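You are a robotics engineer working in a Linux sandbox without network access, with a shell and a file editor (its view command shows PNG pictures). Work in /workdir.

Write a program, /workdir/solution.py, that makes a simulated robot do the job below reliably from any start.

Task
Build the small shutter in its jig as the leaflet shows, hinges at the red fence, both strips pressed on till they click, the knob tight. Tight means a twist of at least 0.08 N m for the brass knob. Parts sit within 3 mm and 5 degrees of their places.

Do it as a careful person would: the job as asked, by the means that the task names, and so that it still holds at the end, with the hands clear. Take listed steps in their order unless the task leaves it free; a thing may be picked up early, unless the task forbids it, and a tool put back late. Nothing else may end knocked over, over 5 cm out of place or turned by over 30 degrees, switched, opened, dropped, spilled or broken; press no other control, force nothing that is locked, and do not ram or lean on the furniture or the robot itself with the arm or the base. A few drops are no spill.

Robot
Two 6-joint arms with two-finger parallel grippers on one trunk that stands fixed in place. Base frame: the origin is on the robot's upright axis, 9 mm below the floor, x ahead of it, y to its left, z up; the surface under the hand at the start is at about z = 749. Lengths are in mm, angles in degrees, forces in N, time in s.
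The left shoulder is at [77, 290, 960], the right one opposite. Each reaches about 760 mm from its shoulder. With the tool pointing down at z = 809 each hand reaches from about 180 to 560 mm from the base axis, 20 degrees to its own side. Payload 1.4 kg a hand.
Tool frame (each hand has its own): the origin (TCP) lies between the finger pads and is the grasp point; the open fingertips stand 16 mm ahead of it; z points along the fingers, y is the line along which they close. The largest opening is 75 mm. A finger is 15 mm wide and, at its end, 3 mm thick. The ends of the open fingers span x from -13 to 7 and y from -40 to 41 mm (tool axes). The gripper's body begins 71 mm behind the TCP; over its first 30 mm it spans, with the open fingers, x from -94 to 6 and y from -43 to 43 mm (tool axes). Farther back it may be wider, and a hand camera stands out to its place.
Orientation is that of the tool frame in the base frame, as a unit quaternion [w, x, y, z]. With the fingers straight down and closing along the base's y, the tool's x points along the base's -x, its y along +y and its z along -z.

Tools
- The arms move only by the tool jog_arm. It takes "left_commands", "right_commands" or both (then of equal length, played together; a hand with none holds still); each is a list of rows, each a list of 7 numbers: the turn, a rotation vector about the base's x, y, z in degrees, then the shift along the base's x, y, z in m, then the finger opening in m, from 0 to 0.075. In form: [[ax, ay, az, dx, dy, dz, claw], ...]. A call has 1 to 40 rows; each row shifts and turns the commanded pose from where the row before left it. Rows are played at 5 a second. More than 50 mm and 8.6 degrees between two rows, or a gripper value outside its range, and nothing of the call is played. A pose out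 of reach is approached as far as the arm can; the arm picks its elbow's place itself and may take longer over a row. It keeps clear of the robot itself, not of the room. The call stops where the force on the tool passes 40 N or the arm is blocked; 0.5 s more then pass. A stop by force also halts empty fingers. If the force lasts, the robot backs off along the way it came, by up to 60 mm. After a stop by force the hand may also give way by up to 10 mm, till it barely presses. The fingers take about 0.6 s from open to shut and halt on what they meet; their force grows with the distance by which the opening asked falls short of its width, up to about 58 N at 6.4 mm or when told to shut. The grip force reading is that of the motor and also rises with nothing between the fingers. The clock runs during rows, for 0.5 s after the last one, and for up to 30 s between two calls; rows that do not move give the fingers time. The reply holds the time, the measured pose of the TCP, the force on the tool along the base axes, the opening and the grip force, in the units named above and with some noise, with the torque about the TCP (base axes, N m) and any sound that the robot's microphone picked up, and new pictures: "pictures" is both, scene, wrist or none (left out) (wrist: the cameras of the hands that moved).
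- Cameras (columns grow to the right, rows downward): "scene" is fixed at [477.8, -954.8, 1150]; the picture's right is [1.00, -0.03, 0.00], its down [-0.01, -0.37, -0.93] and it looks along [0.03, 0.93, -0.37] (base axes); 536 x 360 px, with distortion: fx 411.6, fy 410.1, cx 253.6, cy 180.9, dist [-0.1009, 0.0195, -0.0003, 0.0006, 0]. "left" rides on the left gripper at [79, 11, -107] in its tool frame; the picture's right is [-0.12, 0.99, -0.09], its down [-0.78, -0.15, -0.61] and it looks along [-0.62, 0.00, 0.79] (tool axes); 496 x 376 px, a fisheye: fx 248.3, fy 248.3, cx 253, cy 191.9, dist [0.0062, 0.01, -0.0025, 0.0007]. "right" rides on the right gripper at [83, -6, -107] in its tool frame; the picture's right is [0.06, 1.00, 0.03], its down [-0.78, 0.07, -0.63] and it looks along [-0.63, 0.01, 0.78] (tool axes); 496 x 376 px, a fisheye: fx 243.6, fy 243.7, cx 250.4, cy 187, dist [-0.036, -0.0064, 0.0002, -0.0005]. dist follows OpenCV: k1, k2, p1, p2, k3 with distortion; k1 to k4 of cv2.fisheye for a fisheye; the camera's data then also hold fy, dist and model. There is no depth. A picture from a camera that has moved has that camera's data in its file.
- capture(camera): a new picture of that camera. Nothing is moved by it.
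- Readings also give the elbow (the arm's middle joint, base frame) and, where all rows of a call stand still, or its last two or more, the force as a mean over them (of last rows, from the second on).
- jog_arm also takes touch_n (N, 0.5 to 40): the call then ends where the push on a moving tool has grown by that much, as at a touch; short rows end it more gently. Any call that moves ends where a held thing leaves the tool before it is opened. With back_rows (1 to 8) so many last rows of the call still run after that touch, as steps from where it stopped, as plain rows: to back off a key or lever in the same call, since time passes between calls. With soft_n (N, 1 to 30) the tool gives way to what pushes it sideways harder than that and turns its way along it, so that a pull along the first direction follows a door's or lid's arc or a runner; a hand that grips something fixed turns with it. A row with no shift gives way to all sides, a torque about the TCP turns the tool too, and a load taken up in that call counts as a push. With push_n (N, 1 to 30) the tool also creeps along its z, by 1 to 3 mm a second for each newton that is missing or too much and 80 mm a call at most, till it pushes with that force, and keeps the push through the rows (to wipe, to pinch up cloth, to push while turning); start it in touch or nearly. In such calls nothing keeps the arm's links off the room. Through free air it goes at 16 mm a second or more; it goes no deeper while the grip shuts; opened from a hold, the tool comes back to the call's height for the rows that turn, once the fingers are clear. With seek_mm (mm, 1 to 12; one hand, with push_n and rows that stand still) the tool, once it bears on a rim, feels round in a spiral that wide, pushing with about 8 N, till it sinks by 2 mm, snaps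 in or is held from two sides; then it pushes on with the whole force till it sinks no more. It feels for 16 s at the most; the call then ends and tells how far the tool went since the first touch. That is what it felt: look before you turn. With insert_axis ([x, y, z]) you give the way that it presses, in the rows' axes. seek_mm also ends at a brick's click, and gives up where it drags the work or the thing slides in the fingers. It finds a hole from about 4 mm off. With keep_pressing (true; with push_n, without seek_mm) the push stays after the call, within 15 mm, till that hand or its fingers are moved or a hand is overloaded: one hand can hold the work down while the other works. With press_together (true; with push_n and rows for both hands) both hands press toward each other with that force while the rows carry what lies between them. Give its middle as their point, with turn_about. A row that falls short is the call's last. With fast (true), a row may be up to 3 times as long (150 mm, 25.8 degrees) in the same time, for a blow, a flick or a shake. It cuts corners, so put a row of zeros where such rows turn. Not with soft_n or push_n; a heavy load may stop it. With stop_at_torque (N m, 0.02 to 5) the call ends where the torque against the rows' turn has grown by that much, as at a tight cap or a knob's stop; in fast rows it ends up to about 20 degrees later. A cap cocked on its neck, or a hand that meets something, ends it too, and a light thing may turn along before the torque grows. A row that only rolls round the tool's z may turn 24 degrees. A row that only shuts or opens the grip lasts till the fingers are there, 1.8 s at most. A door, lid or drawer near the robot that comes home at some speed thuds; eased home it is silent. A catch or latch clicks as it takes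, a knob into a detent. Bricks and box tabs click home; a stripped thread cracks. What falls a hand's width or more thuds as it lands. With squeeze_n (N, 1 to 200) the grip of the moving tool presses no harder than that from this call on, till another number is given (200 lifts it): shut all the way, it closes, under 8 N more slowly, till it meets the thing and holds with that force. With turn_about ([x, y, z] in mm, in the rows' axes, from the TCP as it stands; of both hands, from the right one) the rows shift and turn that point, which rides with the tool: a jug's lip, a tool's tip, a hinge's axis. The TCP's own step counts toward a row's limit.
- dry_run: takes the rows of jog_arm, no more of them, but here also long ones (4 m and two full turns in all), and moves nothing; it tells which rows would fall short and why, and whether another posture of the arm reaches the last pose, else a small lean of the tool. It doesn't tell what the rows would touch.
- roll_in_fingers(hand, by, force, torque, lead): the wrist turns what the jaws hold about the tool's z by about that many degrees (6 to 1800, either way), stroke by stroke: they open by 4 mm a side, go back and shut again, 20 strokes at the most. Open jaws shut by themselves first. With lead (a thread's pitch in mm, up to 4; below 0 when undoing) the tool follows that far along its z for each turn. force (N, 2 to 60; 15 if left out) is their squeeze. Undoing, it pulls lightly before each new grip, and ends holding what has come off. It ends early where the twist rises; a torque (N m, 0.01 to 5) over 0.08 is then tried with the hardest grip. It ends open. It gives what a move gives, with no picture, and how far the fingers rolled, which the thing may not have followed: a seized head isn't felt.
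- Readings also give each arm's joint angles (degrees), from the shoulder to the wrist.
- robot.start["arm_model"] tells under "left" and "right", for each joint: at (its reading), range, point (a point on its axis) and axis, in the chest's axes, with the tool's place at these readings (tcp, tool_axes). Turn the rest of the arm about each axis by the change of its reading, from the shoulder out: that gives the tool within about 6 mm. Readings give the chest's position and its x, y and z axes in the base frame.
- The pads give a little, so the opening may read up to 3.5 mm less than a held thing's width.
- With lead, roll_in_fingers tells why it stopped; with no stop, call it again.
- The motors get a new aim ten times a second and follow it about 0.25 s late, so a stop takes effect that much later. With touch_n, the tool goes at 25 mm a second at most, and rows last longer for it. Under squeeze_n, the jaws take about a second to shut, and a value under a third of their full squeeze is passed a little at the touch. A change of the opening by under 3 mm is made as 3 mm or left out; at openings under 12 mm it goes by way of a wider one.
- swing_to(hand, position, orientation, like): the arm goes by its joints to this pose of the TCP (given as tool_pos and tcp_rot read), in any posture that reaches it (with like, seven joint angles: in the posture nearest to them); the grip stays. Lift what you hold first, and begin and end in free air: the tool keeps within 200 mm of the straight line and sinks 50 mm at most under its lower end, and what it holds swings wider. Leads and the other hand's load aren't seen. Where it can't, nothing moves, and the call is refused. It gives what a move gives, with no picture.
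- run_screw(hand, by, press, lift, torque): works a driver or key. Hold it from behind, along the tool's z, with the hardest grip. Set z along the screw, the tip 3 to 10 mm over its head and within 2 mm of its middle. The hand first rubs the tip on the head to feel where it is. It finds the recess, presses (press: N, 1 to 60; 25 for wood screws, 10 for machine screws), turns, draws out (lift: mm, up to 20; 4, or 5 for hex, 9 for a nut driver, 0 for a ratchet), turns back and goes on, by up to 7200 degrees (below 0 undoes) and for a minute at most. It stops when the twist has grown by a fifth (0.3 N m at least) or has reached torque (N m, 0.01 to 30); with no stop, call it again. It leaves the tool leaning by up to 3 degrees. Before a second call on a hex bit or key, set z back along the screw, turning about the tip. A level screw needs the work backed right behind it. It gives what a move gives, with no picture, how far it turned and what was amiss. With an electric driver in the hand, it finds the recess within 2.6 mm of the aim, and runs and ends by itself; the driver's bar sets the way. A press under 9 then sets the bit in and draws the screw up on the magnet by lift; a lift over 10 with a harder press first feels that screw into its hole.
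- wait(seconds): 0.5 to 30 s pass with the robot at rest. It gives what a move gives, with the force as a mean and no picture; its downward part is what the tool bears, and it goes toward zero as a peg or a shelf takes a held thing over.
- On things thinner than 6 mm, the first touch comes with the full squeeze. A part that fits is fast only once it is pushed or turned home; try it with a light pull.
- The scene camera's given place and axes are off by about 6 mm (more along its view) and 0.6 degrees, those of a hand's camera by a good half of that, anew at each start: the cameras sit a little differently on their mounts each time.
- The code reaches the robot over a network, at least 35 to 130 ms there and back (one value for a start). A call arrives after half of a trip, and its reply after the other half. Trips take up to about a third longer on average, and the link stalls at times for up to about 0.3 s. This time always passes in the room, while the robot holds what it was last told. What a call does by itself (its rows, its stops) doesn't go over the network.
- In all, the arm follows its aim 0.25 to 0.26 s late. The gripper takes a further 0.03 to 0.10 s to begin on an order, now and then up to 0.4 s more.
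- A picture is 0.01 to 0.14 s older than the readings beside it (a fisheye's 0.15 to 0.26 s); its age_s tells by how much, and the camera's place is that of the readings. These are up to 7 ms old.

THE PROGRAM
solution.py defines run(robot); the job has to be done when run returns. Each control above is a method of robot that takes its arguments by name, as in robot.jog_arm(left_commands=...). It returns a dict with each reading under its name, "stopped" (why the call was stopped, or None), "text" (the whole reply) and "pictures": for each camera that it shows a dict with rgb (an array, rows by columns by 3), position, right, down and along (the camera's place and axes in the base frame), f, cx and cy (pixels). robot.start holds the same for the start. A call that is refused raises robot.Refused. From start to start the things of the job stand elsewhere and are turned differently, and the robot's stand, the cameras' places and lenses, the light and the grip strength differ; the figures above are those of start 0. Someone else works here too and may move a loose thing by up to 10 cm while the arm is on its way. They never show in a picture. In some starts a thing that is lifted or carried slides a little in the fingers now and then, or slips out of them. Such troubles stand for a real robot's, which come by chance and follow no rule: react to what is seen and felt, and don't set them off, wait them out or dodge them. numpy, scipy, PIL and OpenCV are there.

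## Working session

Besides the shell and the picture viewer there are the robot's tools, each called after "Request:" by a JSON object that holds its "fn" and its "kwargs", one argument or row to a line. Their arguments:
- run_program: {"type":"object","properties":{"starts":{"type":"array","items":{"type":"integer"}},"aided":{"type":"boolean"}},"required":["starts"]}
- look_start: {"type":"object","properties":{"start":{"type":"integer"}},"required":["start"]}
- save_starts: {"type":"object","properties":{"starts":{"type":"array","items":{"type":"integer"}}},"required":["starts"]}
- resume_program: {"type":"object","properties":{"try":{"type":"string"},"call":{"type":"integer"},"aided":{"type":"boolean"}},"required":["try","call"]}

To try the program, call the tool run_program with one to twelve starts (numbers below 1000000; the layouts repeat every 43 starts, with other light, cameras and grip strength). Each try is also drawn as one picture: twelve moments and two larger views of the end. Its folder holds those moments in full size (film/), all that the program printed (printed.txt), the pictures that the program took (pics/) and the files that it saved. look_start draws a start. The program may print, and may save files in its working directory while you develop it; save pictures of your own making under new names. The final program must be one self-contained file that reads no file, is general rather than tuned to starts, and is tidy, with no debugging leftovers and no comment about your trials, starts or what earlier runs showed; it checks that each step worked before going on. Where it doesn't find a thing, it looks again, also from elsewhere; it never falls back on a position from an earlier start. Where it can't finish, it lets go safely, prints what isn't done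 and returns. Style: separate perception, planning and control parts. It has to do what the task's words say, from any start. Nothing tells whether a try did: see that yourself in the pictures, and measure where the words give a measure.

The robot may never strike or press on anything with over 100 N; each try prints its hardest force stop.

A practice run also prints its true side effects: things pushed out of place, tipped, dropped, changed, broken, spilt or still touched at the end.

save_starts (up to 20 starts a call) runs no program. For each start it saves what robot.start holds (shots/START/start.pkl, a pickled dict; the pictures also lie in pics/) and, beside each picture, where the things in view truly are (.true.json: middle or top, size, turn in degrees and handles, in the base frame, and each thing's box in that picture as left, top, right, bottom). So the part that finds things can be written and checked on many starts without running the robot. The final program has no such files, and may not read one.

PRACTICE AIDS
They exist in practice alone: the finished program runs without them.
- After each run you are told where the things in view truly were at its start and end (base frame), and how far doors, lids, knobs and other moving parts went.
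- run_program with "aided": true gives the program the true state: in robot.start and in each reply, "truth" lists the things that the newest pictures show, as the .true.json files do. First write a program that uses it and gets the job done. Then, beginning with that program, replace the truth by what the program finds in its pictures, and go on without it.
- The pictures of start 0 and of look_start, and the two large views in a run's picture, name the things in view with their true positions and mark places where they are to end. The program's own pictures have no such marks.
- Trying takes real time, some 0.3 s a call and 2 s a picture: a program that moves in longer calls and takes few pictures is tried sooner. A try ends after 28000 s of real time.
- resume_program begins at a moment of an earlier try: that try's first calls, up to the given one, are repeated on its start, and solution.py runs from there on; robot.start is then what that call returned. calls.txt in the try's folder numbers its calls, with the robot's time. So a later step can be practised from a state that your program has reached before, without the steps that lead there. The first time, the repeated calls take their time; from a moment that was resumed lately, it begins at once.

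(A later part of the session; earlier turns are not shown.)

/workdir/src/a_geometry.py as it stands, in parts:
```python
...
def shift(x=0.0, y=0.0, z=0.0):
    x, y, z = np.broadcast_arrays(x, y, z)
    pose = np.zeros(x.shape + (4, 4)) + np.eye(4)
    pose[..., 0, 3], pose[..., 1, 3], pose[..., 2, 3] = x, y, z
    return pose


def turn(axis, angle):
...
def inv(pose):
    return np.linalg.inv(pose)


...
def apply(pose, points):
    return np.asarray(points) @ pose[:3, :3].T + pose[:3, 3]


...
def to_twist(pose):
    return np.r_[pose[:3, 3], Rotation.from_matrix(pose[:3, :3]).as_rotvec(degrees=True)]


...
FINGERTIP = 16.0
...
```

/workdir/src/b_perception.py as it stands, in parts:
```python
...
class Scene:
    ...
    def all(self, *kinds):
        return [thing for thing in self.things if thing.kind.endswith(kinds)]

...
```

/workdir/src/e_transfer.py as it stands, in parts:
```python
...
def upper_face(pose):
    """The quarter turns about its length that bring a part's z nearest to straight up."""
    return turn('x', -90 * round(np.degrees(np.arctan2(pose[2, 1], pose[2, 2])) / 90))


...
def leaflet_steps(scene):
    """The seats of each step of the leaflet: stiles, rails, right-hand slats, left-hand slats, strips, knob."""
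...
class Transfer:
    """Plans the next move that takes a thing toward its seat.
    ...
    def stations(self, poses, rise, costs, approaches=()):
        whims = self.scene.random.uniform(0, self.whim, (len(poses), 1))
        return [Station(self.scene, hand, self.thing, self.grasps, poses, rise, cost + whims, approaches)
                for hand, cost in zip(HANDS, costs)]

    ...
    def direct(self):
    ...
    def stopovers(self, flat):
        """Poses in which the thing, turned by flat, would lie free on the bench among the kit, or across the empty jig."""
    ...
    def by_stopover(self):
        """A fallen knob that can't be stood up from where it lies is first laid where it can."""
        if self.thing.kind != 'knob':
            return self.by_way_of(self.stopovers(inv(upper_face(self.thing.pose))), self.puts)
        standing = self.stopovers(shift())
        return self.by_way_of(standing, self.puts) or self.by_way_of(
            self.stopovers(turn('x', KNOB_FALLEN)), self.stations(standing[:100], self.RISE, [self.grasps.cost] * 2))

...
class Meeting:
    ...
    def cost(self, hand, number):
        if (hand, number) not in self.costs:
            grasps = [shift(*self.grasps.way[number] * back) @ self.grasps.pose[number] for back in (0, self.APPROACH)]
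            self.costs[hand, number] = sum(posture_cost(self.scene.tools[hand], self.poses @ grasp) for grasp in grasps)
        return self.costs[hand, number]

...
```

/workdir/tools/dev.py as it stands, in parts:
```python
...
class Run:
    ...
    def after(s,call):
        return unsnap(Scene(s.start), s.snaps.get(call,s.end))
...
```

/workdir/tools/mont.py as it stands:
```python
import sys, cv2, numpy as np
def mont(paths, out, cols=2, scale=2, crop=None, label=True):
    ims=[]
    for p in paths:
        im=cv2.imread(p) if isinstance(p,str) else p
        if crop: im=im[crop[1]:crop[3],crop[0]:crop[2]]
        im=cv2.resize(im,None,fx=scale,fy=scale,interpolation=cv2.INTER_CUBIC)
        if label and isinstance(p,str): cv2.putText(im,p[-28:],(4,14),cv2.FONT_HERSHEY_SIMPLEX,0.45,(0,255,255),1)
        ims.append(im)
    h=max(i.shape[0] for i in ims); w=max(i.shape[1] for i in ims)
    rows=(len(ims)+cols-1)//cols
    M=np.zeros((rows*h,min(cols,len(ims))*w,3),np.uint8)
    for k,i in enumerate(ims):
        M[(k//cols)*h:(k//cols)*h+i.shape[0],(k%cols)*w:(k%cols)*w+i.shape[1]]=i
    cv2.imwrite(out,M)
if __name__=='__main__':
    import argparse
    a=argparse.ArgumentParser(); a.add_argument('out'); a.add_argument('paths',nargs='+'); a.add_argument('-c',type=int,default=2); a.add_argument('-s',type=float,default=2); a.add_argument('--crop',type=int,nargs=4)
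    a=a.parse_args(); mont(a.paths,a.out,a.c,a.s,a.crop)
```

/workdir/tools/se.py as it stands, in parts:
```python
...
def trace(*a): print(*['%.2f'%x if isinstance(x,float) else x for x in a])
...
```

```bash
cd /workdir && cat src/f_control.py && cat tools/devhooks.py && cat tools/dev.py | head -80; sed -n 266,310p src/c_finder.py
```

```text
# ======================================================================================================================
# Control: moving soft arms with sticky joints
# ======================================================================================================================

LAG = np.array([0.3, 0.85, 0.5, 0.25, 0.38, 0.36])
SHAKE = LAG * [1, 1, -1, 1, 1, 1]
STIFFNESS = np.radians([80, 80, 80, 11, 11, 11])
FULL_SQUEEZE = 200
FADING = np.linspace(1.8, 0.6, 8) * (-1) ** np.arange(8)


class Trouble(Exception):
    """A step didn't work out; the job looks again and tries anew."""


class Lost(Trouble):
    """A thing isn't where it was believed to be."""

    def __init__(self, thing):
        super().__init__("the %s isn't where it should be" % thing.kind)
        self.thing = thing


class Arm:
    """Moves one arm. Its aim is the posture that it would come to rest in if its joints had no friction."""

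    def __init__(self, robot, scene, hand):
        self.robot, self.scene, self.hand, self.tool = robot, scene, hand, scene.tools[hand]
        self.aim, self.opening, self.reply, self.heard = self.tool.joints, OPEN, robot.start, ''

    def take(self, reply):
        self.reply = reply
        self.heard += str(reply.get('heard', ''))
        for hand, tool in self.scene.tools.items():
            tool.follow(read_joints(hand, reply), reply[hand + '_finger_gap'])

    def rows(self, postures):
        """Rows for jog_arm that lead through the postures, each with the posture that it ends in."""
        rows, last = [], self.aim
        for joints in postures:
            before, after = forward(self.hand, last), forward(self.hand, joints)
            step = np.r_[to_twist(after @ inv(before))[3:], (after - before)[:3, 3] / 1000]
            parts = int(max(norm(step[:3]) / 8.3, norm(step[3:]) / 0.048)) + 1
            row = [*map(float, step / parts), float(self.opening / 1000)]
            rows += [(row, reached) for reached in np.linspace(last, joints, parts + 1)[1:]]
            last = joints
        return rows

    def play(self, postures, opening=None, **options):
        """Commands the postures one after the other. Tells whether the arm went through them all."""
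        self.opening = self.opening if opening is None else min(opening, OPEN)
        rows = self.rows(postures)
        for first in range(0, len(rows), 40):
            commands, reached = zip(*rows[first:first + 40])
            self.take(self.robot.jog_arm(**{self.hand + '_commands': list(commands)}, **options))
            self.aim = reached[-1]
            if self.reply['stopped'] or any('out of reach' in key for key in self.reply):
                trace('stopped', self.hand, self.reply['stopped'], {k: v for k, v in self.reply.items() if 'reach' in k})
                self.aim = self.tool.joints
                return False
        return True

    def travel(self, route, opening=None):
        """Follows a route through free air and waits till the arm is at rest."""
        if route is None:
            raise Trouble('no free way for the %s arm' % self.hand)
        stops = [self.aim, *route]
        postures = [joints for pair in zip(stops, stops[1:]) for joints in between(self.hand, *pair, 32, 7)]
        if not self.play(postures + postures[-1:] * 2, opening):
            raise Trouble('the %s arm was stopped on its way' % self.hand)
        self.aim = np.clip(self.aim, self.tool.joints - LAG - 1.2, self.tool.joints + LAG + 1.2)

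    def shake(self, goal, opening=None):
        """Moves to a posture and shakes the joints loose there with a fading to and fro."""
        shaken = [goal + SHAKE * share for share in FADING]
        if not self.play(between(self.hand, self.aim, goal, 12, 5) + shaken + [goal], opening):
            raise Trouble('the %s arm met something' % self.hand)

    def settle(self, pose, sideways=1.0, upward=3.0, opening=None):
        """Brings the tool to a pose in free air, within the tolerances if it can, and learns from what it misses by."""
        goal = self.reaching(pose)
        wanted = forward(self.hand, goal)
        for gain in (0.45, 0.35, 0.3, 0.3):
            self.shake(goal, opening)
            self.aim = goal + gain * (self.tool.joints - goal)
            reached = forward(self.hand, self.tool.joints)
            off, turned = (reached - wanted)[:3, 3], to_twist(reached @ inv(wanted))[5]
            trace('settle', self.hand, goal[2].round(), off, turned)
            if norm([*off[:2], 2 * turned]) < sideways and abs(off[2]) < upward:
                return

    def reaching(self, pose, slack=2.5):
        joints = self.tool.joints_for(pose)
        if joint_room(joints) < -slack:
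            raise Trouble('out of reach of the %s arm' % self.hand)
        return joints

    def strain(self, joints, force):
        """How far past a posture the joints have to be told to go for the fingertips to press with a force in N."""
        frames = joint_frames(self.hand, joints)
        rates = (adjoint(shift(*-apply(frames[6], [0, 0, FINGERTIP]))) @ joint_twists(frames))[:3]
        return np.degrees(rates.T @ force) / 1000 / STIFFNESS

    def glide(self, *poses, stride=3.0, force=(0, 0, 0)):
        """Moves the tool straight through the poses, its joints kept loose and commanded ahead of their lag."""
        postures, last = [], self.tool.joints
        for start, pose in zip((self.tool.pose, *poses), poses):
            way, goal = to_twist(inv(start) @ pose), self.reaching(pose)
            count = int(max(norm(way[:3]), 2 * norm(way[3:])) / stride) + 2
            ahead, last = LAG * np.clip((goal - last) / 0.25, -1, 1), goal
            postures += [self.reaching(start @ from_twist(way * share), 6) + 0.5 * ahead
                         for share in np.sin(np.linspace(0, np.pi / 2, count + 1)[1:]) ** 2]
        postures = [joints + 0.7 * SHAKE * (-1) ** k for k, joints in enumerate(postures + [last + 0.3 * ahead] * 2)]
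        return self.play([joints + self.strain(joints, force) for joints in postures + [last]])

    def bear(self, joints, forces):
        """Presses at a posture with one force after the other, the joints kept loose. Gives the tool's place."""
        ahead = LAG * np.clip(self.strain(joints, [0, 0, -10]), -1, 1) * [0, 1, 1, 0, 0, 0]
        shakes = np.outer([*(-1) ** np.arange(len(forces) - 1), 0], SHAKE)
        self.play([joints + (ahead + shake) / 2 + self.strain(joints, force) for shake, force in zip(shakes, forces)])
        return self.tool.pose[:3, 3]

    def feel_in(self, pose, rows=74):
        """Bears down lightly at a pose while a growing sideways force goes round, so that a peg finds its hole.

        Tells whether the tool is then held from both sides.
        """
        joints, down = self.reaching(pose), np.array([0, 0, -3.0])
        across = 2.4 * turn('z', joints[0])[:3, 1]
        around = turn('z', 57 * np.arange(-rows, 0))[:, :3, :3] @ np.linspace(across / 8 + 0.4 * down, across + down, rows)[..., None]
        ends = self.bear(joints, [*around[..., 0], *[down + across] * 6]), self.bear(joints, [down, *[down - across] * 6])
        middle = self.bear(joints, [down] * 5)
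        trace('felt', joints[2].round(), norm(np.subtract(*ends)[:2]), *[end - pose[:3, 3] for end in (*ends, middle)])
        return norm(np.subtract(*ends)[:2]) < 10 and norm((middle - pose[:3, 3])[:2]) < 7

    def rise(self, height):
        """Lifts the tool straight up, and also inward where the arm is too short for that."""
        inward = unit((SHOULDER[self.hand] - self.tool.pose[:3, 3]) * [1, 1, 0])
        for pose in shift(*np.outer(inward, [0, 10, 25, 50, -15])) @ shift(z=height) @ self.tool.pose:
            if joint_room(self.tool.joints_for(pose)) > min(joint_room(self.tool.joints) - 1, 0):
                return self.glide(pose, stride=8)

    def push(self, force, rows=4):
        """Leans on what the hand or its load touches with a force in N, and lets up again. Gives the force read."""
        rest = self.tool.joints
        strain, rising = self.strain(rest, force), np.linspace(0, 1, int(norm(force) / 3) + 2)[1:]
        self.play([rest + strain * share for share in rising] + [rest + strain + SHAKE * (-1) ** k for k in range(rows)]
                  + [rest + strain])
        felt = np.array(self.reply[self.hand + '_contact_force'])
        trace('pushed', force, felt, self.tool.joints - rest)
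        self.play(list(np.linspace(self.aim, self.tool.joints, len(rising) // 2 + 2)[1:]))
        return felt

    def twist(self, poses):
        """Turns what the hand holds through the poses, bearing down lightly. Gives the torque read against the turn."""
        self.play([joints + self.strain(joints, [0, 0, -2]) for joints in map(self.reaching, poses)])
        return self.reply[self.hand + '_wrist_torque'][2]

    def grip(self, opening, squeeze=FULL_SQUEEZE):
        self.play([self.aim] * (2 if squeeze == FULL_SQUEEZE else 5), opening, squeeze_n=squeeze)
        return self.tool.gap

    def look(self):
        tools = self.scene.tools.items()
        return View(self.hand, self.robot.capture(camera=self.hand)['pictures'][self.hand],
                    {hand: tool.joints for hand, tool in tools}, {hand: tool.gap for hand, tool in tools})


# ---- dev only
import pickle as _pk, time as _time, traceback as _tb
np.set_printoptions(precision=2, suppress=True, linewidth=200)
_LOG = SimpleNamespace(lines=[], calls=[], shots=[], snaps={}, scene=None, t=0)
def _fmt(x):
    if isinstance(x, (float, np.floating)): return '%.2f' % x
    return str(x)
def trace(*a):
    s = '%d|%.0f ' % (len(_LOG.calls), _LOG.t) + ' '.join(map(_fmt, a))
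    _LOG.lines.append(s)
    if str(a[0]).startswith('!!') or a[0] == '!crash': print(s)
def snap(sc):
    ix = {id(n): k for k, n in enumerate(sc.nodes)}
    nodes = []
    for n in sc.nodes:
        d = {k: v for k, v in vars(n).items() if k not in ('scene', 'parent', 'shape', 'cache', 'block', 'seat', 'palm')}
        d['parent'] = ix.get(id(n.parent)); nodes.append(d)
    return dict(bench=sc.bench, scale=sc.scale, doubt=sc.doubt.astype(np.float32), nodes=nodes, leaflet=sc.all('leaflet')[0].shape.half[0], grey=dict(sc.grey))
class _Rec:
    def __init__(s, robot): s._r = robot; s.start = robot.start; s.Refused = robot.Refused
    def __getattr__(s, name):
        def call(**kw):
            if _LOG.calls and (_LOG.calls[-1][0] == 'capture' or name == 'capture'): _LOG.snaps[len(_LOG.calls)] = snap(_LOG.scene)
            r = getattr(s._r, name)(**kw)
            _LOG.t = r.get('time_s', _LOG.t)
            _LOG.calls.append((name, kw, {k: v for k, v in r.items() if k != 'pictures'}))
            odd = {k: v for k, v in r.items() if not k.startswith(('left_', 'right_', 'chest', 'time_s', 'text', 'pictures', 'truth')) and v and 'allow a turn' not in k}
            if odd: trace('!reply', name, odd)
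            if name == 'capture' and _LOG.scene is not None:
                _LOG.shots.append((len(_LOG.calls), kw['camera'], _LOG.snaps.get(len(_LOG.calls) - 1) or snap(_LOG.scene)))
            return r
        return call
_scene_init = Scene.__init__
def _init(self, start):
    _scene_init(self, start); _LOG.scene = self; _LOG.start = start
Scene.__init__ = _init
_run = run
def run(robot):
    t0 = _time.process_time()
    try:
        _run(_Rec(robot))
    except Exception:
        trace('!crash', ' '.join(_tb.format_exc().strip().split('\n')[-1:])[:200]); open('crash.txt','w').write(_tb.format_exc())
    finally:
        print('calls', len(_LOG.calls), 'pics', len(_LOG.shots), 'cpu %.0f' % (_time.process_time() - t0))
        open('trace.txt', 'w').write('\n'.join(_LOG.lines) + '\n')
        _pk.dump(dict(start=_LOG.start, calls=_LOG.calls, shots=_LOG.shots, snaps=_LOG.snaps, end=snap(_LOG.scene)), open('log.pkl', 'wb'))

def revive(robot, name, call=None):
    d = _pk.load(open('/workdir/runs/%s/log.pkl' % name, 'rb')); sc = Scene(d['start'])
    d = d['end'] if call is None else d['snaps'][call] if 'snaps' in d else [x for x in d['shots'] if x[0] > call][0][2]
    sc.scale = d['scale']; sc.doubt = _grow(sc,d['doubt'].astype(float)); sc.grey = d['grey']
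    for n, f in zip(sc.nodes, d['nodes']):
        vars(n).update(f); n.parent = None if f['parent'] is None else sc.nodes[f['parent']]
        if isinstance(n,Tool): n.local=np.pad(n.local,(0,21-len(n.local)))
    sc.all('leaflet')[0].shape = leaflet_shape(d['leaflet'])
    sc.bench = d.get('bench')
    if sc.bench is None: sc.mark_bench()
    arms = {hand: Arm(robot, sc, hand) for hand in HANDS}
    arms['left'].take(robot.start)
    for a in arms.values(): a.aim = a.tool.joints; a.opening = 0 if any(t.parent is a.tool for t in sc.things) else a.tool.gap
    keep, sc.calibrate_mount = sc.calibrate_mount, lambda v: None
    robot.start = dict(robot.start, pictures=_pk.load(open('/workdir/runs/%s/log.pkl' % name, 'rb'))['start']['pictures'])
    survey = Survey(sc, arms, robot.start); survey.views = []; sc.calibrate_mount = keep
    return sc, arms, survey

def _grow(sc,P):
    if len(P)<len(sc.doubt):
        for t in sc.tools.values(): P=np.insert(np.insert(P,[t.block.stop-3]*3,0,0),[t.block.stop-3]*3,0,1)
    return P
import os; os.environ["OPENBLAS_NUM_THREADS"]="1"
import sys,glob,pickle,time,os
sys.path.insert(0,'/workdir/tools')
for _f in sorted(glob.glob('/workdir/src/[a-x]_*.py')): exec(compile(open(_f).read(),_f,'exec'))
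from mont import mont
np.set_printoptions(precision=2,suppress=True,linewidth=170)
def survey_views(path):
    log=pickle.load(open(path,'rb')); st=log[0][1]; V=[]
    def mk(h,r,p): return View(h,p,{k:read_joints(k,r) for k in HANDS},{k:r[k+'_finger_gap'] for k in HANDS})
    V=[mk(h,st,st['pictures'][h]) for h in HANDS]
    for e in log[1:]:
        if e[0]=='go': r=e[4]
        if e[0]=='shot': V.append(mk(e[1],r,e[4]['pictures'][e[1]]))
    return st,V
def overlay(sc,v,things=None,k=2,text=''):
    sv=sc.save(); e=sc.outline(v,things or sc.known()); sc.restore(sv)
    im=cv2.resize(v.picture['rgb'][...,::-1],None,fx=k,fy=k,interpolation=cv2.INTER_CUBIC)
    cv2.drawContours(im,cv2.findContours(cv2.resize(v.clear,None,fx=k,fy=k),cv2.RETR_LIST,cv2.CHAIN_APPROX_SIMPLE)[0],-1,(255,0,255),1)
    if len(e.pixels):
        o,s=v.steps_across(e,e.pixels); ok=((np.abs(o)<1.1)&(s>0)).any(1)
        for p,g in zip(e.pixels,ok): cv2.circle(im,tuple(np.round(((p+.5)*k-.5)*4).astype(int)),5,(255,0,0) if g else (0,0,255),-1,cv2.LINE_AA,2)
    cv2.putText(im,text,(4,16),0,.55,(0,255,255),2)
    return im
def yaw(T): return np.degrees(np.arctan2(T[1,0],T[0,0]))
def rectify(sc,v,T,xr,yr,k=4,grid=10):
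    a,b=np.meshgrid(np.arange(xr[0],xr[1],1/k),np.arange(yr[1],yr[0],-1/k)); cam=sc.enter(v)
    im=resample(np.ascontiguousarray(v.picture['rgb'][...,::-1]),sc.lenses[v.hand].project(apply(inv(cam)@T,np.dstack([a,b,0*a])*sc.scale)),cv2.INTER_CUBIC)
    for x in range(-1000,1000,grid):
        for y in range(-1000,1000,grid):
            i,j=int(round((yr[1]-y)*k)),int(round((x-xr[0])*k))
            if 0<=i<im.shape[0] and 0<=j<im.shape[1]:
                big=x%(5*grid)==0 and y%(5*grid)==0; cv2.circle(im,(j,i),2 if big else 1,(0,0,255) if big else (255,0,0),-1)
                if big: cv2.putText(im,f'{x},{y}',(j+3,i-3),0,.4,(0,255,255))
    return im

def trace(*a): pass
def alltruth(s):
    log=pickle.load(open(f'/workdir/runs/010_start{s}/log.pkl','rb')); T={}
    for e in log:
        for t in e[-1].get('truth',[]): T[(t['name'],tuple(t['centre']))]=t
    return list(T.values())
import json
def unsnap(sc,d):
    sc.scale=d['scale']; sc.doubt=_grow(sc,d['doubt'].astype(float)); sc.grey=d['grey']; sc.bench=d.get('bench')
    for n,f in zip(sc.nodes,d['nodes']):
        vars(n).update(f); n.parent=None if f['parent'] is None else sc.nodes[f['parent']]
        if isinstance(n,Tool): n.local=np.pad(n.local,(0,21-len(n.local)))
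    sc.all('leaflet')[0].shape=leaflet_shape(d['leaflet']); return sc
class Run:
    def __init__(s,name):
        s.dir=sorted(glob.glob(f'/workdir/runs/*{name}'))[-1]; vars(s).update(pickle.load(open(s.dir+'/log.pkl','rb')))
    def scene(s,call=None):
        return unsnap(Scene(s.start), s.end if call is None else [x for x in s.shots if x[0]>=call][0][2])
    def after(s,call):
        return unsnap(Scene(s.start), s.snaps.get(call,s.end))
    def view(s,call):
        call,h,_=[x for x in s.shots if x[0]>=call][0]
        r=[c[2] for c in s.calls[:call] if 'time_s' in c[2]]; r=r[-1] if r else s.start
        f=sorted(glob.glob(f'{s.dir}/pics/*.png'),key=lambda f:int(os.path.basename(f).split('_')[0]))[-len(s.shots):][[x[0] for x in s.shots].index(call)]; assert h in f; p=json.load(open(f[:-3]+'json')); p['rgb']=cv2.imread(f)[...,::-1].copy()
        v=View(h,p,{k:read_joints(k,r) for k in HANDS},{k:r[k+'_finger_gap'] for k in HANDS}); v.call=call; return v
    def views(s,a=0,b=1e9):
        V=[View(h,s.start['pictures'][h],{k:read_joints(k,s.start) for k in HANDS},dict.fromkeys(HANDS,75.)) for h in HANDS] if a==0 else []
        for v in V: v.call=0
        return V+[s.view(x[0]) for x in s.shots if a<=x[0]<=b]

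def _grow(sc,P):
    if len(P)<len(sc.doubt):
        for t in sc.tools.values(): P=np.insert(np.insert(P,[t.block.stop-3]*3,0,0),[t.block.stop-3]*3,0,1)
    return P
def layout(s):
    sc=pickle.load(open(f'/workdir/data/scene_{s}.pkl','rb'))['scene']
    for h in HANDS: sc.tools[h].joints=posture(h,-40,270,970); sc.tools[h].palm=palm_shape(sc.cameras[h].local)
    return sc
    def knob(self, views, middle, reach, may_lie):
        """The knob is a small ring of edges or a yellow spot. It stands, unless it may lie and is clearly seen to."""
        scene, knob = self.scene, self.scene.all('knob')[0]
        plan = BluenessPlan(scene, views, middle, reach, 14)
        free = self.unexplained(plan.points)
        spots = plan.yellow_spots(2, free)
        for height, count in ((22, 4), (32, 2), (13, 2)):
            spots += EdgePlan(scene, views, middle, reach, height).rings(knob.half[0], count, free)
        guesses = [self.knob_guess(views, knob, spot, 0) for _, spot in spots]
        if not self.settle_on(views, guesses, least=0.78 if may_lie else 0.66, count=4) and may_lie:
            guesses += [self.knob_guess(views, knob, spot, tilt) for _, spot in spots for tilt in (KNOB_FALLEN, 180)]
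            self.settle_on(views, guesses, least=0.72, count=5)

    def knob_guess(self, views, knob, spot, tilt):
        """Breeds the pose near a spot at which the views together show the knob's outline best."""
        scene = self.scene
        scene.put(knob, scene.table, spot, np.zeros(6))
        views, knob.found = self.best_views(views, knob, 4), False
        draws = scene.random.uniform((-16, -16, -6, 0, -15), (16, 16, 3, 360, 15), (5000 if tilt % 180 else 1000, 5))
        for scatter in (1.5, 0.8, 0.4, 0):
            places = spot[:2, 3] + draws[:, :2]
            ground = self.ground(places)
            sunk, tipped = draws[:, 2] * (ground > 1), draws[:, 4] * (ground > 1)
            poses = shift(*places.T, ground + knob.half[2] + sunk) @ turn('z', draws[:, 3]) @ turn('x', tilt + tipped)
            best = np.argsort(-sum(self.contrast(view, knob, scene.table.pose @ poses) for view in views))[:20]
            draws = scene.random.normal(draws[best].repeat(30, 0), scatter * np.array([1, 1, 1, 7, 5]))
        spread = [1, 1, 1, 3, 4, 0] if tilt % 180 or ground[best[0]] > 1 else [1.2, 1.2, 0.1, 0.1, 0.1, 0]
        return knob, scene.table, poses[best[0]], spread

    def contrast(self, view, thing, poses):
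        """How clearly a view steps all around the outline of a small turned part, for each of many poses at one spot."""
        local = inv(self.scene.enter(view)) @ poses
        middle, axis = local[:, None, :3, 3], local[:, None, :3, 2]
        outward = unit(np.cross(middle[0], turn('z', np.arange(0, 360, 15))[:, :3, 0]))
        along, angles = (axis * outward).sum(-1, keepdims=True), np.arcsin(np.linspace(-1, 1, 41))
        profile = thing.shape.points[:, ::2] * self.scene.scale
        farthest = profile[(profile @ [np.cos(angles), np.sin(angles)]).argmax(0)][np.int32(20.5 + 20 * along[..., 0])]
        rim = middle + farthest[..., :1] * unit(outward - along * axis + 1e-9) + farthest[..., 1:] * axis
        inner, outer = (self.scene.lenses[view.hand].project(rim + side * outward * norm(middle[0]) / 220) for side in (-1, 1))
        lighter = resample(view.tones, outer)[..., 0] - resample(view.tones, inner)[..., 0]
        bluer = resample(view.blueness, outer) - resample(view.blueness, inner)
        steps = np.tanh(np.abs(lighter) / 0.2) + np.tanh(bluer / 0.1)
        return np.where(resample(view.clear, inner, cv2.INTER_NEAREST), steps, 0.4).mean(1)

    def ground(self, places):
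```

```bash
cd /workdir && cat tools/ev.py; grep -n "sight.*strip\|move.*strip\|gripped\|trouble" runs/037_start21/printed.txt | tail -60 | cut -c1-170
```

```text
"""ev.py run [a b]: all events, short"""
import sys,glob,re
d=glob.glob(f'/workdir/runs/*{sys.argv[1]}')[-1]; a,b=map(int,sys.argv[2:4]) if len(sys.argv)>2 else (0,1e9); out=[];last=None
for l in open(d+'/trace.txt'):
    m=re.match(r'(\d+)\|\d+ !(.*)',l)
    if not m or not a<=int(m[1])<=b: continue
    t=m[2]
    for x,y in (('trouble the ',''),("isn't where it should be",'LOST'),('reply jog_arm ',''),(' from the right',''),('search ','?'),('-hole strip',''),('cross ',''),('trouble ','')): t=t.replace(x,y)
    if re.match(r"survey 1\d set|dropped|\{'heard': 'snap|pressed.*True",t): continue
    if 'left the tool' in t: t='SLIP'
    t=re.sub(r"\{'(\w+) hand out of reach.*?: \"?'?row \d+ \(row \d+: (.*?);.*",r'\1: \2',t)
    t=re.sub(r' False \[.*','-',t); t=re.sub(r'\. *(?=[ \]])','',t); t=re.sub(r' +',' ',t).replace('[ ','[').replace(' True','')[:90]
    if t==last: out[-1]+='*'
    else: out.append(f'{m[1]} {t}')
    last=t
print('==',d[14:],'; '.join(out))
```

```bash
cd /workdir && python3 tools/ev.py 037_start21; grep -n "sight.*strip\|move.*strip\|trouble" runs/037_start21/trace.txt | head -40 | cut -c1-170
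```

```text
== 037_start21 40 DROP knob [611 194 827]; 49 ?knob 4 [637 186 758] [-0.03 0.94 0.33]; 56 ?knob 7 [638 186 758] [0 0.95 0.32]; 99 DROP studded stile [498 -105 869]; 108 ?studded stile 4 [506 -121 760] [0 1 0]; 269 DROP slat [383 500 860]; 278 ?slat 4 [390 525 769] [-0.16 0.96 0.21]; 354 DROP slat [386 396 823]; 363 ?slat 4 [385 402 761] [-0.01 1 -0.06]; 445 gap 30.70 27.56; 445 slat LOST; 455 ?slat 4 [384 406 761] [-0.01 1 -0.03]; 463 gap 31.20 27.56; 463 slat LOST; 473 ?slat 4 [384 407 762] [0 1 -0.02]; 480 gap 0.00 27.56; 480 slat LOST; 489 ?slat 4 [389 533 757] [-0.19 0.98 -0.05]; 535 gap 31.20 27.57; 535 slat LOST; 545 ?slat 4 [384 411 761] [0.02 1 0.04]; 552 dragged [-40.84 -7.5 -0] [-53.06 -10.2 -8.21] [-1.0, 0.1, 1.2]; 561 ?slat 4 [332 403 765] [-0.01 0.92 0.4 ]; 596 slat LOST; 604 ?slat 4 [333 400 763] [-0.02 0.95 0.3 ]; 611 gap 0.00 27.58; 611 slat LOST; 621 ?slat 4 [336 386 762] [-0.01 1 -0.03]; 670 DROP three [590 -329 802]; 679 ?three 4 [619 -348 759] [0 -0.05 1]; 762 two didn't go in**; 803 nowhere to put the two; 822 two didn't go in*; 838 nowhere to put the two****************
37:40|93 !trouble dropped
100:99|240 !trouble dropped
320:269|637 !trouble dropped
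432:354|845 !trouble dropped
564:445|1052 !trouble the slat isn't where it should be
581:463|1097 !trouble the slat isn't where it should be
597:480|1129 !trouble the slat isn't where it should be
668:535|1262 !trouble the slat isn't where it should be
741:596|1405 !trouble the slat isn't where it should be
757:611|1433 !trouble the slat isn't where it should be
810:656|1534 move three-hole strip 4.05 False right right False True
812:659|1543 sight three-hole strip [76. 76. 28. 28.] [-1.   -1.65  0.01  0.01 -0.03 -0.11]
813:659|1543 sight three-hole strip [76. 76. 28. 28.] [-2.1  -2.49  0.05  0.01 -0.03 -0.18]
816:661|1547 sight three-hole strip [78. 78. 28. 28.] [-0.44 -0.01  0.05  0.   -0.05 -0.07]
817:661|1547 sight three-hole strip [78. 78. 28. 28.] [-0.66 -0.04  0.08 -0.   -0.06 -0.07]
824:667|1561 move three-hole strip 2.19 True right right False True
826:670|1565 !trouble dropped
833:679|1583 move three-hole strip 5.30 False right right False True
835:681|1595 sight three-hole strip [67. 67. 28. 28.] [-0.33 -0.68 -0.14  0.78  0.08 -0.05]
836:681|1595 sight three-hole strip [67. 67. 28. 28.] [-0.56 -0.86 -0.06  0.81  0.1  -0.06]
839:683|1599 sight three-hole strip [66. 66. 28. 28.] [ 0.4   0.69 -0.23  0.35 -0.04  0.03]
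840:683|1599 sight three-hole strip [66. 66. 28. 28.] [ 0.58  0.85 -0.22  0.38 -0.03  0.05]
846:688|1610 move three-hole strip 1.25 True right right False True
849:692|1618 sight three-hole strip [85. 58. 83. 58.] [-0.06  0.25  0.14 -0.69 -0.13 -0.36]
850:692|1618 sight three-hole strip [84. 40. 80. 36.] [-3.37 -1.91  2.63  0.15  0.3   0.87]
856:697|1626 sight three-hole strip [77. 63. 66. 52.] [-0.05 -0.16  0.02 -0.18  0.    0.05]
857:697|1626 sight three-hole strip [78. 66. 66. 58.] [-0.61 -0.2   0.05 -0.2  -0.07  0.09]
862:700|1629 sight three-hole strip [77. 62. 66. 59.] [-0.15 -0.01 -0.01 -0.31  0.03  0.02]
863:700|1629 sight three-hole strip [78. 63. 66. 61.] [-0.6  -0.01  0.   -0.17  0.    0.02]
870:708|1654 sight three-hole strip [79. 67. 43. 30.] [-0.05 -0.03  0.05  0.07  0.07  0.06]
871:708|1654 sight three-hole strip [78. 67. 43. 29.] [ 0.01 -0.08  0.15  0.01  0.11  0.11]
876:713|1659 sight three-hole strip [159. 117.  56.  49.] [0.15 0.08 0.3  0.   0.01 0.04]
877:713|1659 sight three-hole strip [159. 126.  56.  51.] [ 0.27  1.09  0.11 -1.38 -0.08  0.13]
885:721|1680 move two-hole strip 10.27 False right right False False
887:724|1690 sight two-hole strip [72. 72. 18. 18.] [ 0.34 -0.83  0.    0.01 -0.01 -0.12]
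888:724|1690 sight two-hole strip [72. 72. 18. 18.] [ 0.8  -1.04 -0.01  0.01 -0.   -0.12]
891:726|1694 sight two-hole strip [77. 77. 18. 18.] [-0.38 -0.14 -0.06 -0.    0.   -0.02]
892:726|1694 sight two-hole strip [77. 77. 18. 18.] [-1.04 -0.17 -0.07 -0.   -0.01 -0.04]
898:731|1706 move two-hole strip 9.27 True right right False False
900:733|1711 sight two-hole strip [49. 25. 18. 10.] [-0.12  0.06 -0.37  0.01  0.08  0.06]
```

```bash
cd /workdir && cat > tools/st.py <<'E'
"""st.py RUNNO...: statistics of sight matches"""
import sys,glob,re,collections,numpy as np
np.set_printoptions(precision=2,suppress=True,linewidth=170)
D=collections.defaultdict(list)
for d in sorted(sum([glob.glob(f'/workdir/runs/{r}_*') for r in sys.argv[1:]],[])):
    L=open(d+'/trace.txt').read().split('\n'); held=False; by={}
    n=0
    for l in L:
        m=re.match(r'(\d+)\|\d+ move (.*?) [\d.]+ (True|False)',l)
        if m: held=m[3]=='True'; n=0
        m=re.match(r'(\d+)\|\d+ sight (.*?) \[(.*?)\]',l)
        if m:
            c=np.array(m[3].split(),float); k=int(m[1])
            if k not in by: n+=1
            if k not in by or c[1]+c[3]>by[k][2][1]+by[k][2][3]: by[k]=(m[2].split()[-1],'held' if held else 'lying%d'%min(n,2),c)
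        m=re.match(r'(\d+)\|\d+ !?sits',l)
        if m: by.pop(int(m[1]),0)
    for k,(kind,st,c) in by.items(): D[kind,st].append((c,d[14:]+':%d'%k))
for key in sorted(D):
    C=np.array([x[0] for x in D[key]]); sh=C[:,3]/C[:,2].clip(1)
    print(key,len(C),'nshort',np.percentile(C[:,2],[0,5,25,50]),'share',np.percentile(sh[C[:,2]>5],[0,2,10,25,50]) if (C[:,2]>5).any() else '','long',np.percentile(C[:,1]/C[:,0].clip(1),[0,2,10,50]))
    print('    ',[(x[1],x[0].astype(int).tolist()) for x,s in zip(D[key],sh) if s<.3 and x[0][2]>5][:6])
E
python3 tools/st.py 036 037
```

```text
('knob', 'held') 60 nshort [11. 13. 15. 18.] share [0.5  0.64 0.71 0.75 0.86] long [0. 0. 0. 0.]
     []
('knob', 'lying1') 42 nshort [16.  18.1 24.  25. ] share [0.65 0.65 0.8  0.88 0.91] long [0. 0. 0. 0.]
     []
('knob', 'lying2') 42 nshort [ 9.   19.05 23.   25.  ] share [0.21 0.49 0.69 0.81 0.89] long [0. 0. 0. 0.]
     [('037_start22:33', [0, 0, 29, 6])]
('rail', 'held') 145 nshort [14. 23. 36. 50.] share [0.56 0.63 0.71 0.76 0.81] long [0.   0.38 0.7  0.91]
     []
('rail', 'lying1') 54 nshort [12. 18. 21. 36.] share [0.91 0.95 0.97 1.   1.  ] long [0.7  0.75 0.9  1.  ]
     []
('rail', 'lying2') 53 nshort [11. 18. 28. 36.] share [0.   0.06 0.76 0.87 0.96] long [0.   0.69 0.93 1.  ]
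     [('036_start11:168', [34, 0, 54, 2]), ('036_start8:148', [52, 36, 28, 0])]
('slat', 'held') 652 nshort [ 0.  3. 14. 22.] share [0.06 0.28 0.53 0.67 0.78] long [0.   0.23 0.67 0.87]
     [('037_start22:530', [29, 22, 17, 1]), ('037_start22:533', [36, 34, 18, 5]), ('037_start22:538', [30, 30, 15, 3]), ('037_start26:406', [56, 25, 12, 2]), ('037_start26:409', [50, 18, 12, 3]), ('037_start26:414', [51, 2, 10, 2])]
('slat', 'lying1') 177 nshort [ 0.  3.  7. 11.] share [0.   0.34 0.46 0.56 0.77] long [0.   0.52 0.75 0.96]
     [('036_start14:353', [38, 38, 11, 3]), ('037_start13:609', [42, 0, 7, 0])]
('slat', 'lying2') 176 nshort [ 0.  4.  8. 12.] share [0.23 0.35 0.5  0.62 0.77] long [0.49 0.54 0.64 0.88]
     [('036_start4:182', [43, 31, 24, 6]), ('037_start21:477', [42, 38, 35, 8]), ('037_start21:596', [41, 20, 11, 3])]
('stile', 'held') 191 nshort [ 32.  58. 142. 168.] share [0.51 0.66 0.7  0.77 0.83] long [0.65 0.72 0.81 0.91]
     []
('stile', 'lying1') 69 nshort [ 36.   89.4 108.  119. ] share [0.52 0.58 0.78 0.9  0.94] long [0.68 0.76 0.86 1.  ]
     []
('stile', 'lying2') 69 nshort [ 5. 78. 89. 99.] share [0.49 0.6  0.79 0.9  0.94] long [0.68 0.77 0.86 1.  ]
     []
('strip', 'held') 140 nshort [ 5. 23. 33. 44.] share [0.   0.07 0.44 0.58 0.69] long [0.51 0.62 0.69 0.88]
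     [('037_start21:751', [149, 122, 50, 1]), ('037_start21:756', [145, 96, 50, 4]), ('037_start21:768', [143, 115, 37, 5]), ('037_start21:773', [131, 79, 32, 0]), ('037_start21:776', [136, 84, 31, 6]), ('037_start21:788', [149, 116, 39, 2])]
('strip', 'lying1') 44 nshort [18. 18. 18. 28.] share [0.2  0.8  0.96 1.   1.  ] long [0.8 0.9 1.  1. ]
     [('037_start13:833', [66, 53, 25, 5])]
('strip', 'lying2') 44 nshort [ 0.  1. 10. 18.] share [0.11 0.57 0.77 0.92 1.  ] long [0.82 0.84 0.99 1.  ]
     [('037_start21:742', [82, 69, 19, 2])]
```

```bash
cd /workdir && awk -F'|' '$1>=731 && $1<=757' runs/037_start21/trace.txt | cut -c1-170; grep -A14 "truly\|Where" runs/037_start21/printed.txt | head -5; awk -F'|' '$1>=145 && $1<=160' runs/036_start8/trace.txt | cut -c1-170
```

```text
731|1706 moves [np.float64(9.3)]
731|1706 move two-hole strip 9.27 True right right False False
733|1711 fixed right 80/98 36/78 1/2 65/82 8/12 16/17 0/0 0/0 0/0 14/15 0/0 0/0 0/0 0/0
733|1711 sight two-hole strip [49. 25. 18. 10.] [-0.12  0.06 -0.37  0.01  0.08  0.06]
733|1711 sight two-hole strip [48. 30.  8.  4.] [-0.38 -0.52  1.88 -0.01 -1.63 -0.32]
734|1714 settle right 93.00 [-0.76 -0.41 -1.08] 0.05
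735|1717 set down [-0.07 -1.2   0.21 -0.19 -0.14  0.04]
737|1720 moves [np.float64(5.8)]
737|1720 move two-hole strip 5.85 False left left False True
740|1732 fixed left 45/49 6/9 0/2 64/75 37/45 9/26 0/0 0/0 0/0 0/2 0/0 0/0 0/0 0/0
740|1732 sight two-hole strip [83. 83. 22. 22.] [ 1.36 -1.41 -0.04 -0.    0.01  0.11]
740|1732 sight two-hole strip [83. 83. 22. 22.] [ 1.45 -1.46 -0.04 -0.    0.01  0.11]
741|1736 settle left 58.00 [-0.35  1.77 -3.33] -0.14
742|1736 fixed left 53/62 0/0 0/5 46/52 45/53 9/11 0/0 0/0 0/0 0/1 0/0 0/0 0/0 0/0
742|1736 sight two-hole strip [82. 69. 19.  0.] [0.06 5.23 0.09 0.   0.01 1.08]
742|1736 sight two-hole strip [82. 69. 19.  2.] [2.57 5.77 0.05 0.   0.01 1.11]
743|1739 settle left 61.00 [-0.63  0.58 -2.1 ] -0.07
744|1741 down 3.71 [-2.48 -0.3  -3.06 -0.03 -0.31 -0.02]
745|1744 settle left 62.00 [ 0.98 -1.03  1.31] 0.13
746|1745 gripped 29.40 30.54 [-1.19  0.55 -0.91 -0.08 -0.15 -0.01]
747|1747 moves [np.float64(3.1)]
747|1747 move two-hole strip 3.07 True left left False True
751|1756 fixed right 44/72 168/196 1/2 70/84 47/58 17/19 35/40 6/11 3/6 18/20 21/24 21/30 21/28 9/15
751|1756 fixed left 2/3 0/0 10/12 3/5 97/131 6/7 11/23 16/17 33/34 5/10 8/13 16/17 11/15 16/17
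751|1756 sight two-hole strip [149. 122.  50.   1.] [-0.1   0.13  0.2  -1.42 -0.15  0.07]
751|1756 sight two-hole strip [149. 122.  50.   1.] [-1.66  0.13  0.21 -1.47 -0.16  0.07]
752|1760 settle left 56.00 [-1.12 -1.19  1.74] -0.05
753|1762 settle left 56.00 [-1.76 -0.94 -2.04] -0.24
754|1765 settle left 56.00 [ 0.29  0.1  -1.44] -0.08
756|1765 fixed right 40/66 100/135 1/2 59/70 49/58 16/18 25/26 2/11 1/6 18/19 19/23 15/30 24/28 7/15
756|1765 fixed left 22/23 0/0 5/6 1/2 70/91 3/4 17/32 18/19 35/37 3/6 7/9 14/15 8/12 17/18
756|1765 sight two-hole strip [145.  96.  50.   4.] [-0.04  0.08  0.19 -0.05  0.03  0.01]
756|1765 sight two-hole strip [145.  95.  51.   5.] [ 0.79  0.14  0.57 -0.03  0.02  0.02]
756|1765 lined 0.73 [-0.13  0.27 -1.03 -0.13 -0.61 -1.89] [0.94 0.31 0.44 0.91 0.16 0.08]
145|343 settle left 97.00 [ 2.2  -2.97  4.66] -0.63
146|346 settle left 97.00 [ 2.26 -1.99  3.19] -0.40
147|349 settle left 97.00 [ 1.38 -0.49  3.43] -0.32
148|349 fixed left 0/0 0/0 0/0
148|349 sight cross rail [52. 36. 28.  0.] [ 0.04 -2.25  0.01  0.   -0.    0.11]
148|349 sight cross rail [52. 36. 28.  0.] [ 0.   -2.79  0.01 -0.   -0.    0.07]
148|349 !trouble the cross rail isn't where it should be
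157|367 guess 3 cross rail [ 505. -138.   32.] 0/0 cross rail [444. 138.  30.] 31/78 cross rail [363. 486.   8.] 164/376
157|367 guess 63 cross rail [416. 513.  10.] 112/125 cross rail [417. 510.  10.] 112/125 cross rail [417. 512.   9.] 112/125 cross rail [412. 517.   7.] 107/118
157|367 guess 40 cross rail [415. 513.   8.] 204/214 cross rail [416. 512.   8.] 199/209 cross rail [416. 513.   8.] 199/210 cross rail [415. 513.   8.] 198/210
157|367 guess 6 cross rail [415. 513.   8.] 395/405 cross rail [415. 513.   8.] 392/404 cross rail [415. 513.   8.] 395/409 cross rail [415. 513.   7.] 390/401
157|367 !search cross rail 4 True [415. 513. 743.] [ 0.    0.08 -1.  ]
157|367 moves [np.float64(6.8), np.float64(8.8), np.float64(1.4), np.float64(7.6)]
157|367 move cross rail 1.42 False left left False True
159|382 fixed left 17/20 0/0 0/0
159|382 sight cross rail [54. 54. 36. 35.] [ 0.18 -0.23  0.25  0.78 -0.01 -0.04]
159|382 sight cross rail [54. 54. 36. 35.] [ 0.25 -0.29  0.23  0.79 -0.02 -0.04]
160|386 settle left 67.00 [ 1.36 -0.61  1.56] 0.13
```

```bash
cd /workdir && cat > /tmp/t.py <<'E'
exec(open('tools/dev.py').read())
R=Run('037_start21')
for call in (803,838):
    k=max(c for c in R.snaps if c<=call)
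    sc=R.after(k); th=sc.all('two-hole strip')[0]
    seat=[s for st in leaflet_steps(sc) for s in st if s.kind==th.kind][0]
    print(k,th.held,to_twist(inv(th.local)@shift(z=FINGERTIP)@turn('y',180)), apply(inv(th.local),[0,0,FINGERTIP]))
    T=Transfer(sc,th,seat)
    print('puts',[np.isfinite(p.cost).sum() for p in T.puts], T.direct() is not None)
    P=T.stopovers(inv(upper_face(th.pose)))
    downs=T.stations(P,T.RISE,[np.where(t.cost.min(0)<np.inf,0,np.inf) for t in T.takes])
    print(len(P),[np.isfinite(p.cost).sum() for p in downs], T.by_stopover() is not None)
E
timeout 250 python3 /tmp/t.py
cat > /tmp/t2.py <<'E'
import sys,glob,re,collections,numpy as np
np.set_printoptions(precision=2,suppress=True,linewidth=170)
D=collections.defaultdict(list)
for d in sorted(sum([glob.glob(f'/workdir/runs/{r}_*') for r in ('035','036','037')],[])):
    held=False; by={}; n=0
    for l in open(d+'/trace.txt'):
        m=re.match(r'(\d+)\|\d+ move (.*?) [\d.]+ (True|False)',l)
        if m: held=m[3]=='True'; n=0
        m=re.match(r'(\d+)\|\d+ sight (.*?) \[(.*?)\] \[(.*?)\]',l)
        if m and not held:
            k=int(m[1])
            if k not in by: n+=1
            by[k]=(m[2].split()[-1],n,np.array(m[4].split(),float))
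    for k,(kind,n,c) in by.items(): D[kind,n].append((np.hypot(*c[:2]),d[14:]+':%d'%k))
for key in sorted(D):
    if key[1]<3: print(key,len(D[key]),np.percentile([x[0] for x in D[key]],[50,90,98]),[(round(float(a),1),b) for a,b in sorted(D[key])[-3:]])
E
python3 /tmp/t2.py
```

```text
801 True [-38.79   0.01  -2.71   1.71 -24.92  -0.35] [-38.79   0.01  -2.71]
puts [np.int64(789), np.int64(0)] True
592 [np.int64(0), np.int64(0)] False
831 True [-33.3    0.04  -3.37   1.69 -26.83  -0.35] [-33.3    0.04  -3.37]
puts [np.int64(788), np.int64(0)] False
592 [np.int64(0), np.int64(0)] False
('knob', 1) 62 [ 1.66  5.26 25.07] [(21.2, '037_start13:31'), (26.2, '037_start7:652'), (26.8, '037_start7:677')]
('knob', 2) 60 [ 0.83  5.14 11.31] [(9.5, '037_start13:33'), (11.7, '037_start25:62'), (13.9, '037_start7:702')]
('rail', 1) 86 [1.32 2.68 4.47] [(4.4, '036_start27:110'), (4.6, '037_start13:416'), (11.0, '035_start24:164')]
('rail', 2) 85 [1.08 2.39 2.84] [(2.8, '035_start15:200'), (2.9, '035_start24:166'), (3.1, '035_start24:134')]
('slat', 1) 259 [ 1.36  5.4  10.22] [(13.2, '035_start23:262'), (13.3, '035_start23:234'), (20.6, '035_start15:393')]
('slat', 2) 256 [0.74 1.72 7.66] [(8.1, '035_start15:473'), (11.3, '037_start25:419'), (11.5, '037_start25:447')]
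('stile', 1) 105 [0.69 1.97 2.97] [(3.0, '035_start11:144'), (3.2, '035_start19:48'), (3.2, '035_start11:78')]
('stile', 2) 105 [0.5  1.19 2.2 ] [(2.2, '037_start13:302'), (5.0, '036_start3:62'), (14.9, '037_start7:31')]
('strip', 1) 63 [1.03 2.6  5.14] [(3.8, '036_start11:521'), (5.6, '036_start11:477'), (10.6, '037_start13:833')]
('strip', 2) 63 [0.91 1.99 3.56] [(3.4, '036_start12:539'), (3.6, '036_start11:481'), (6.3, '037_start21:742')]
```

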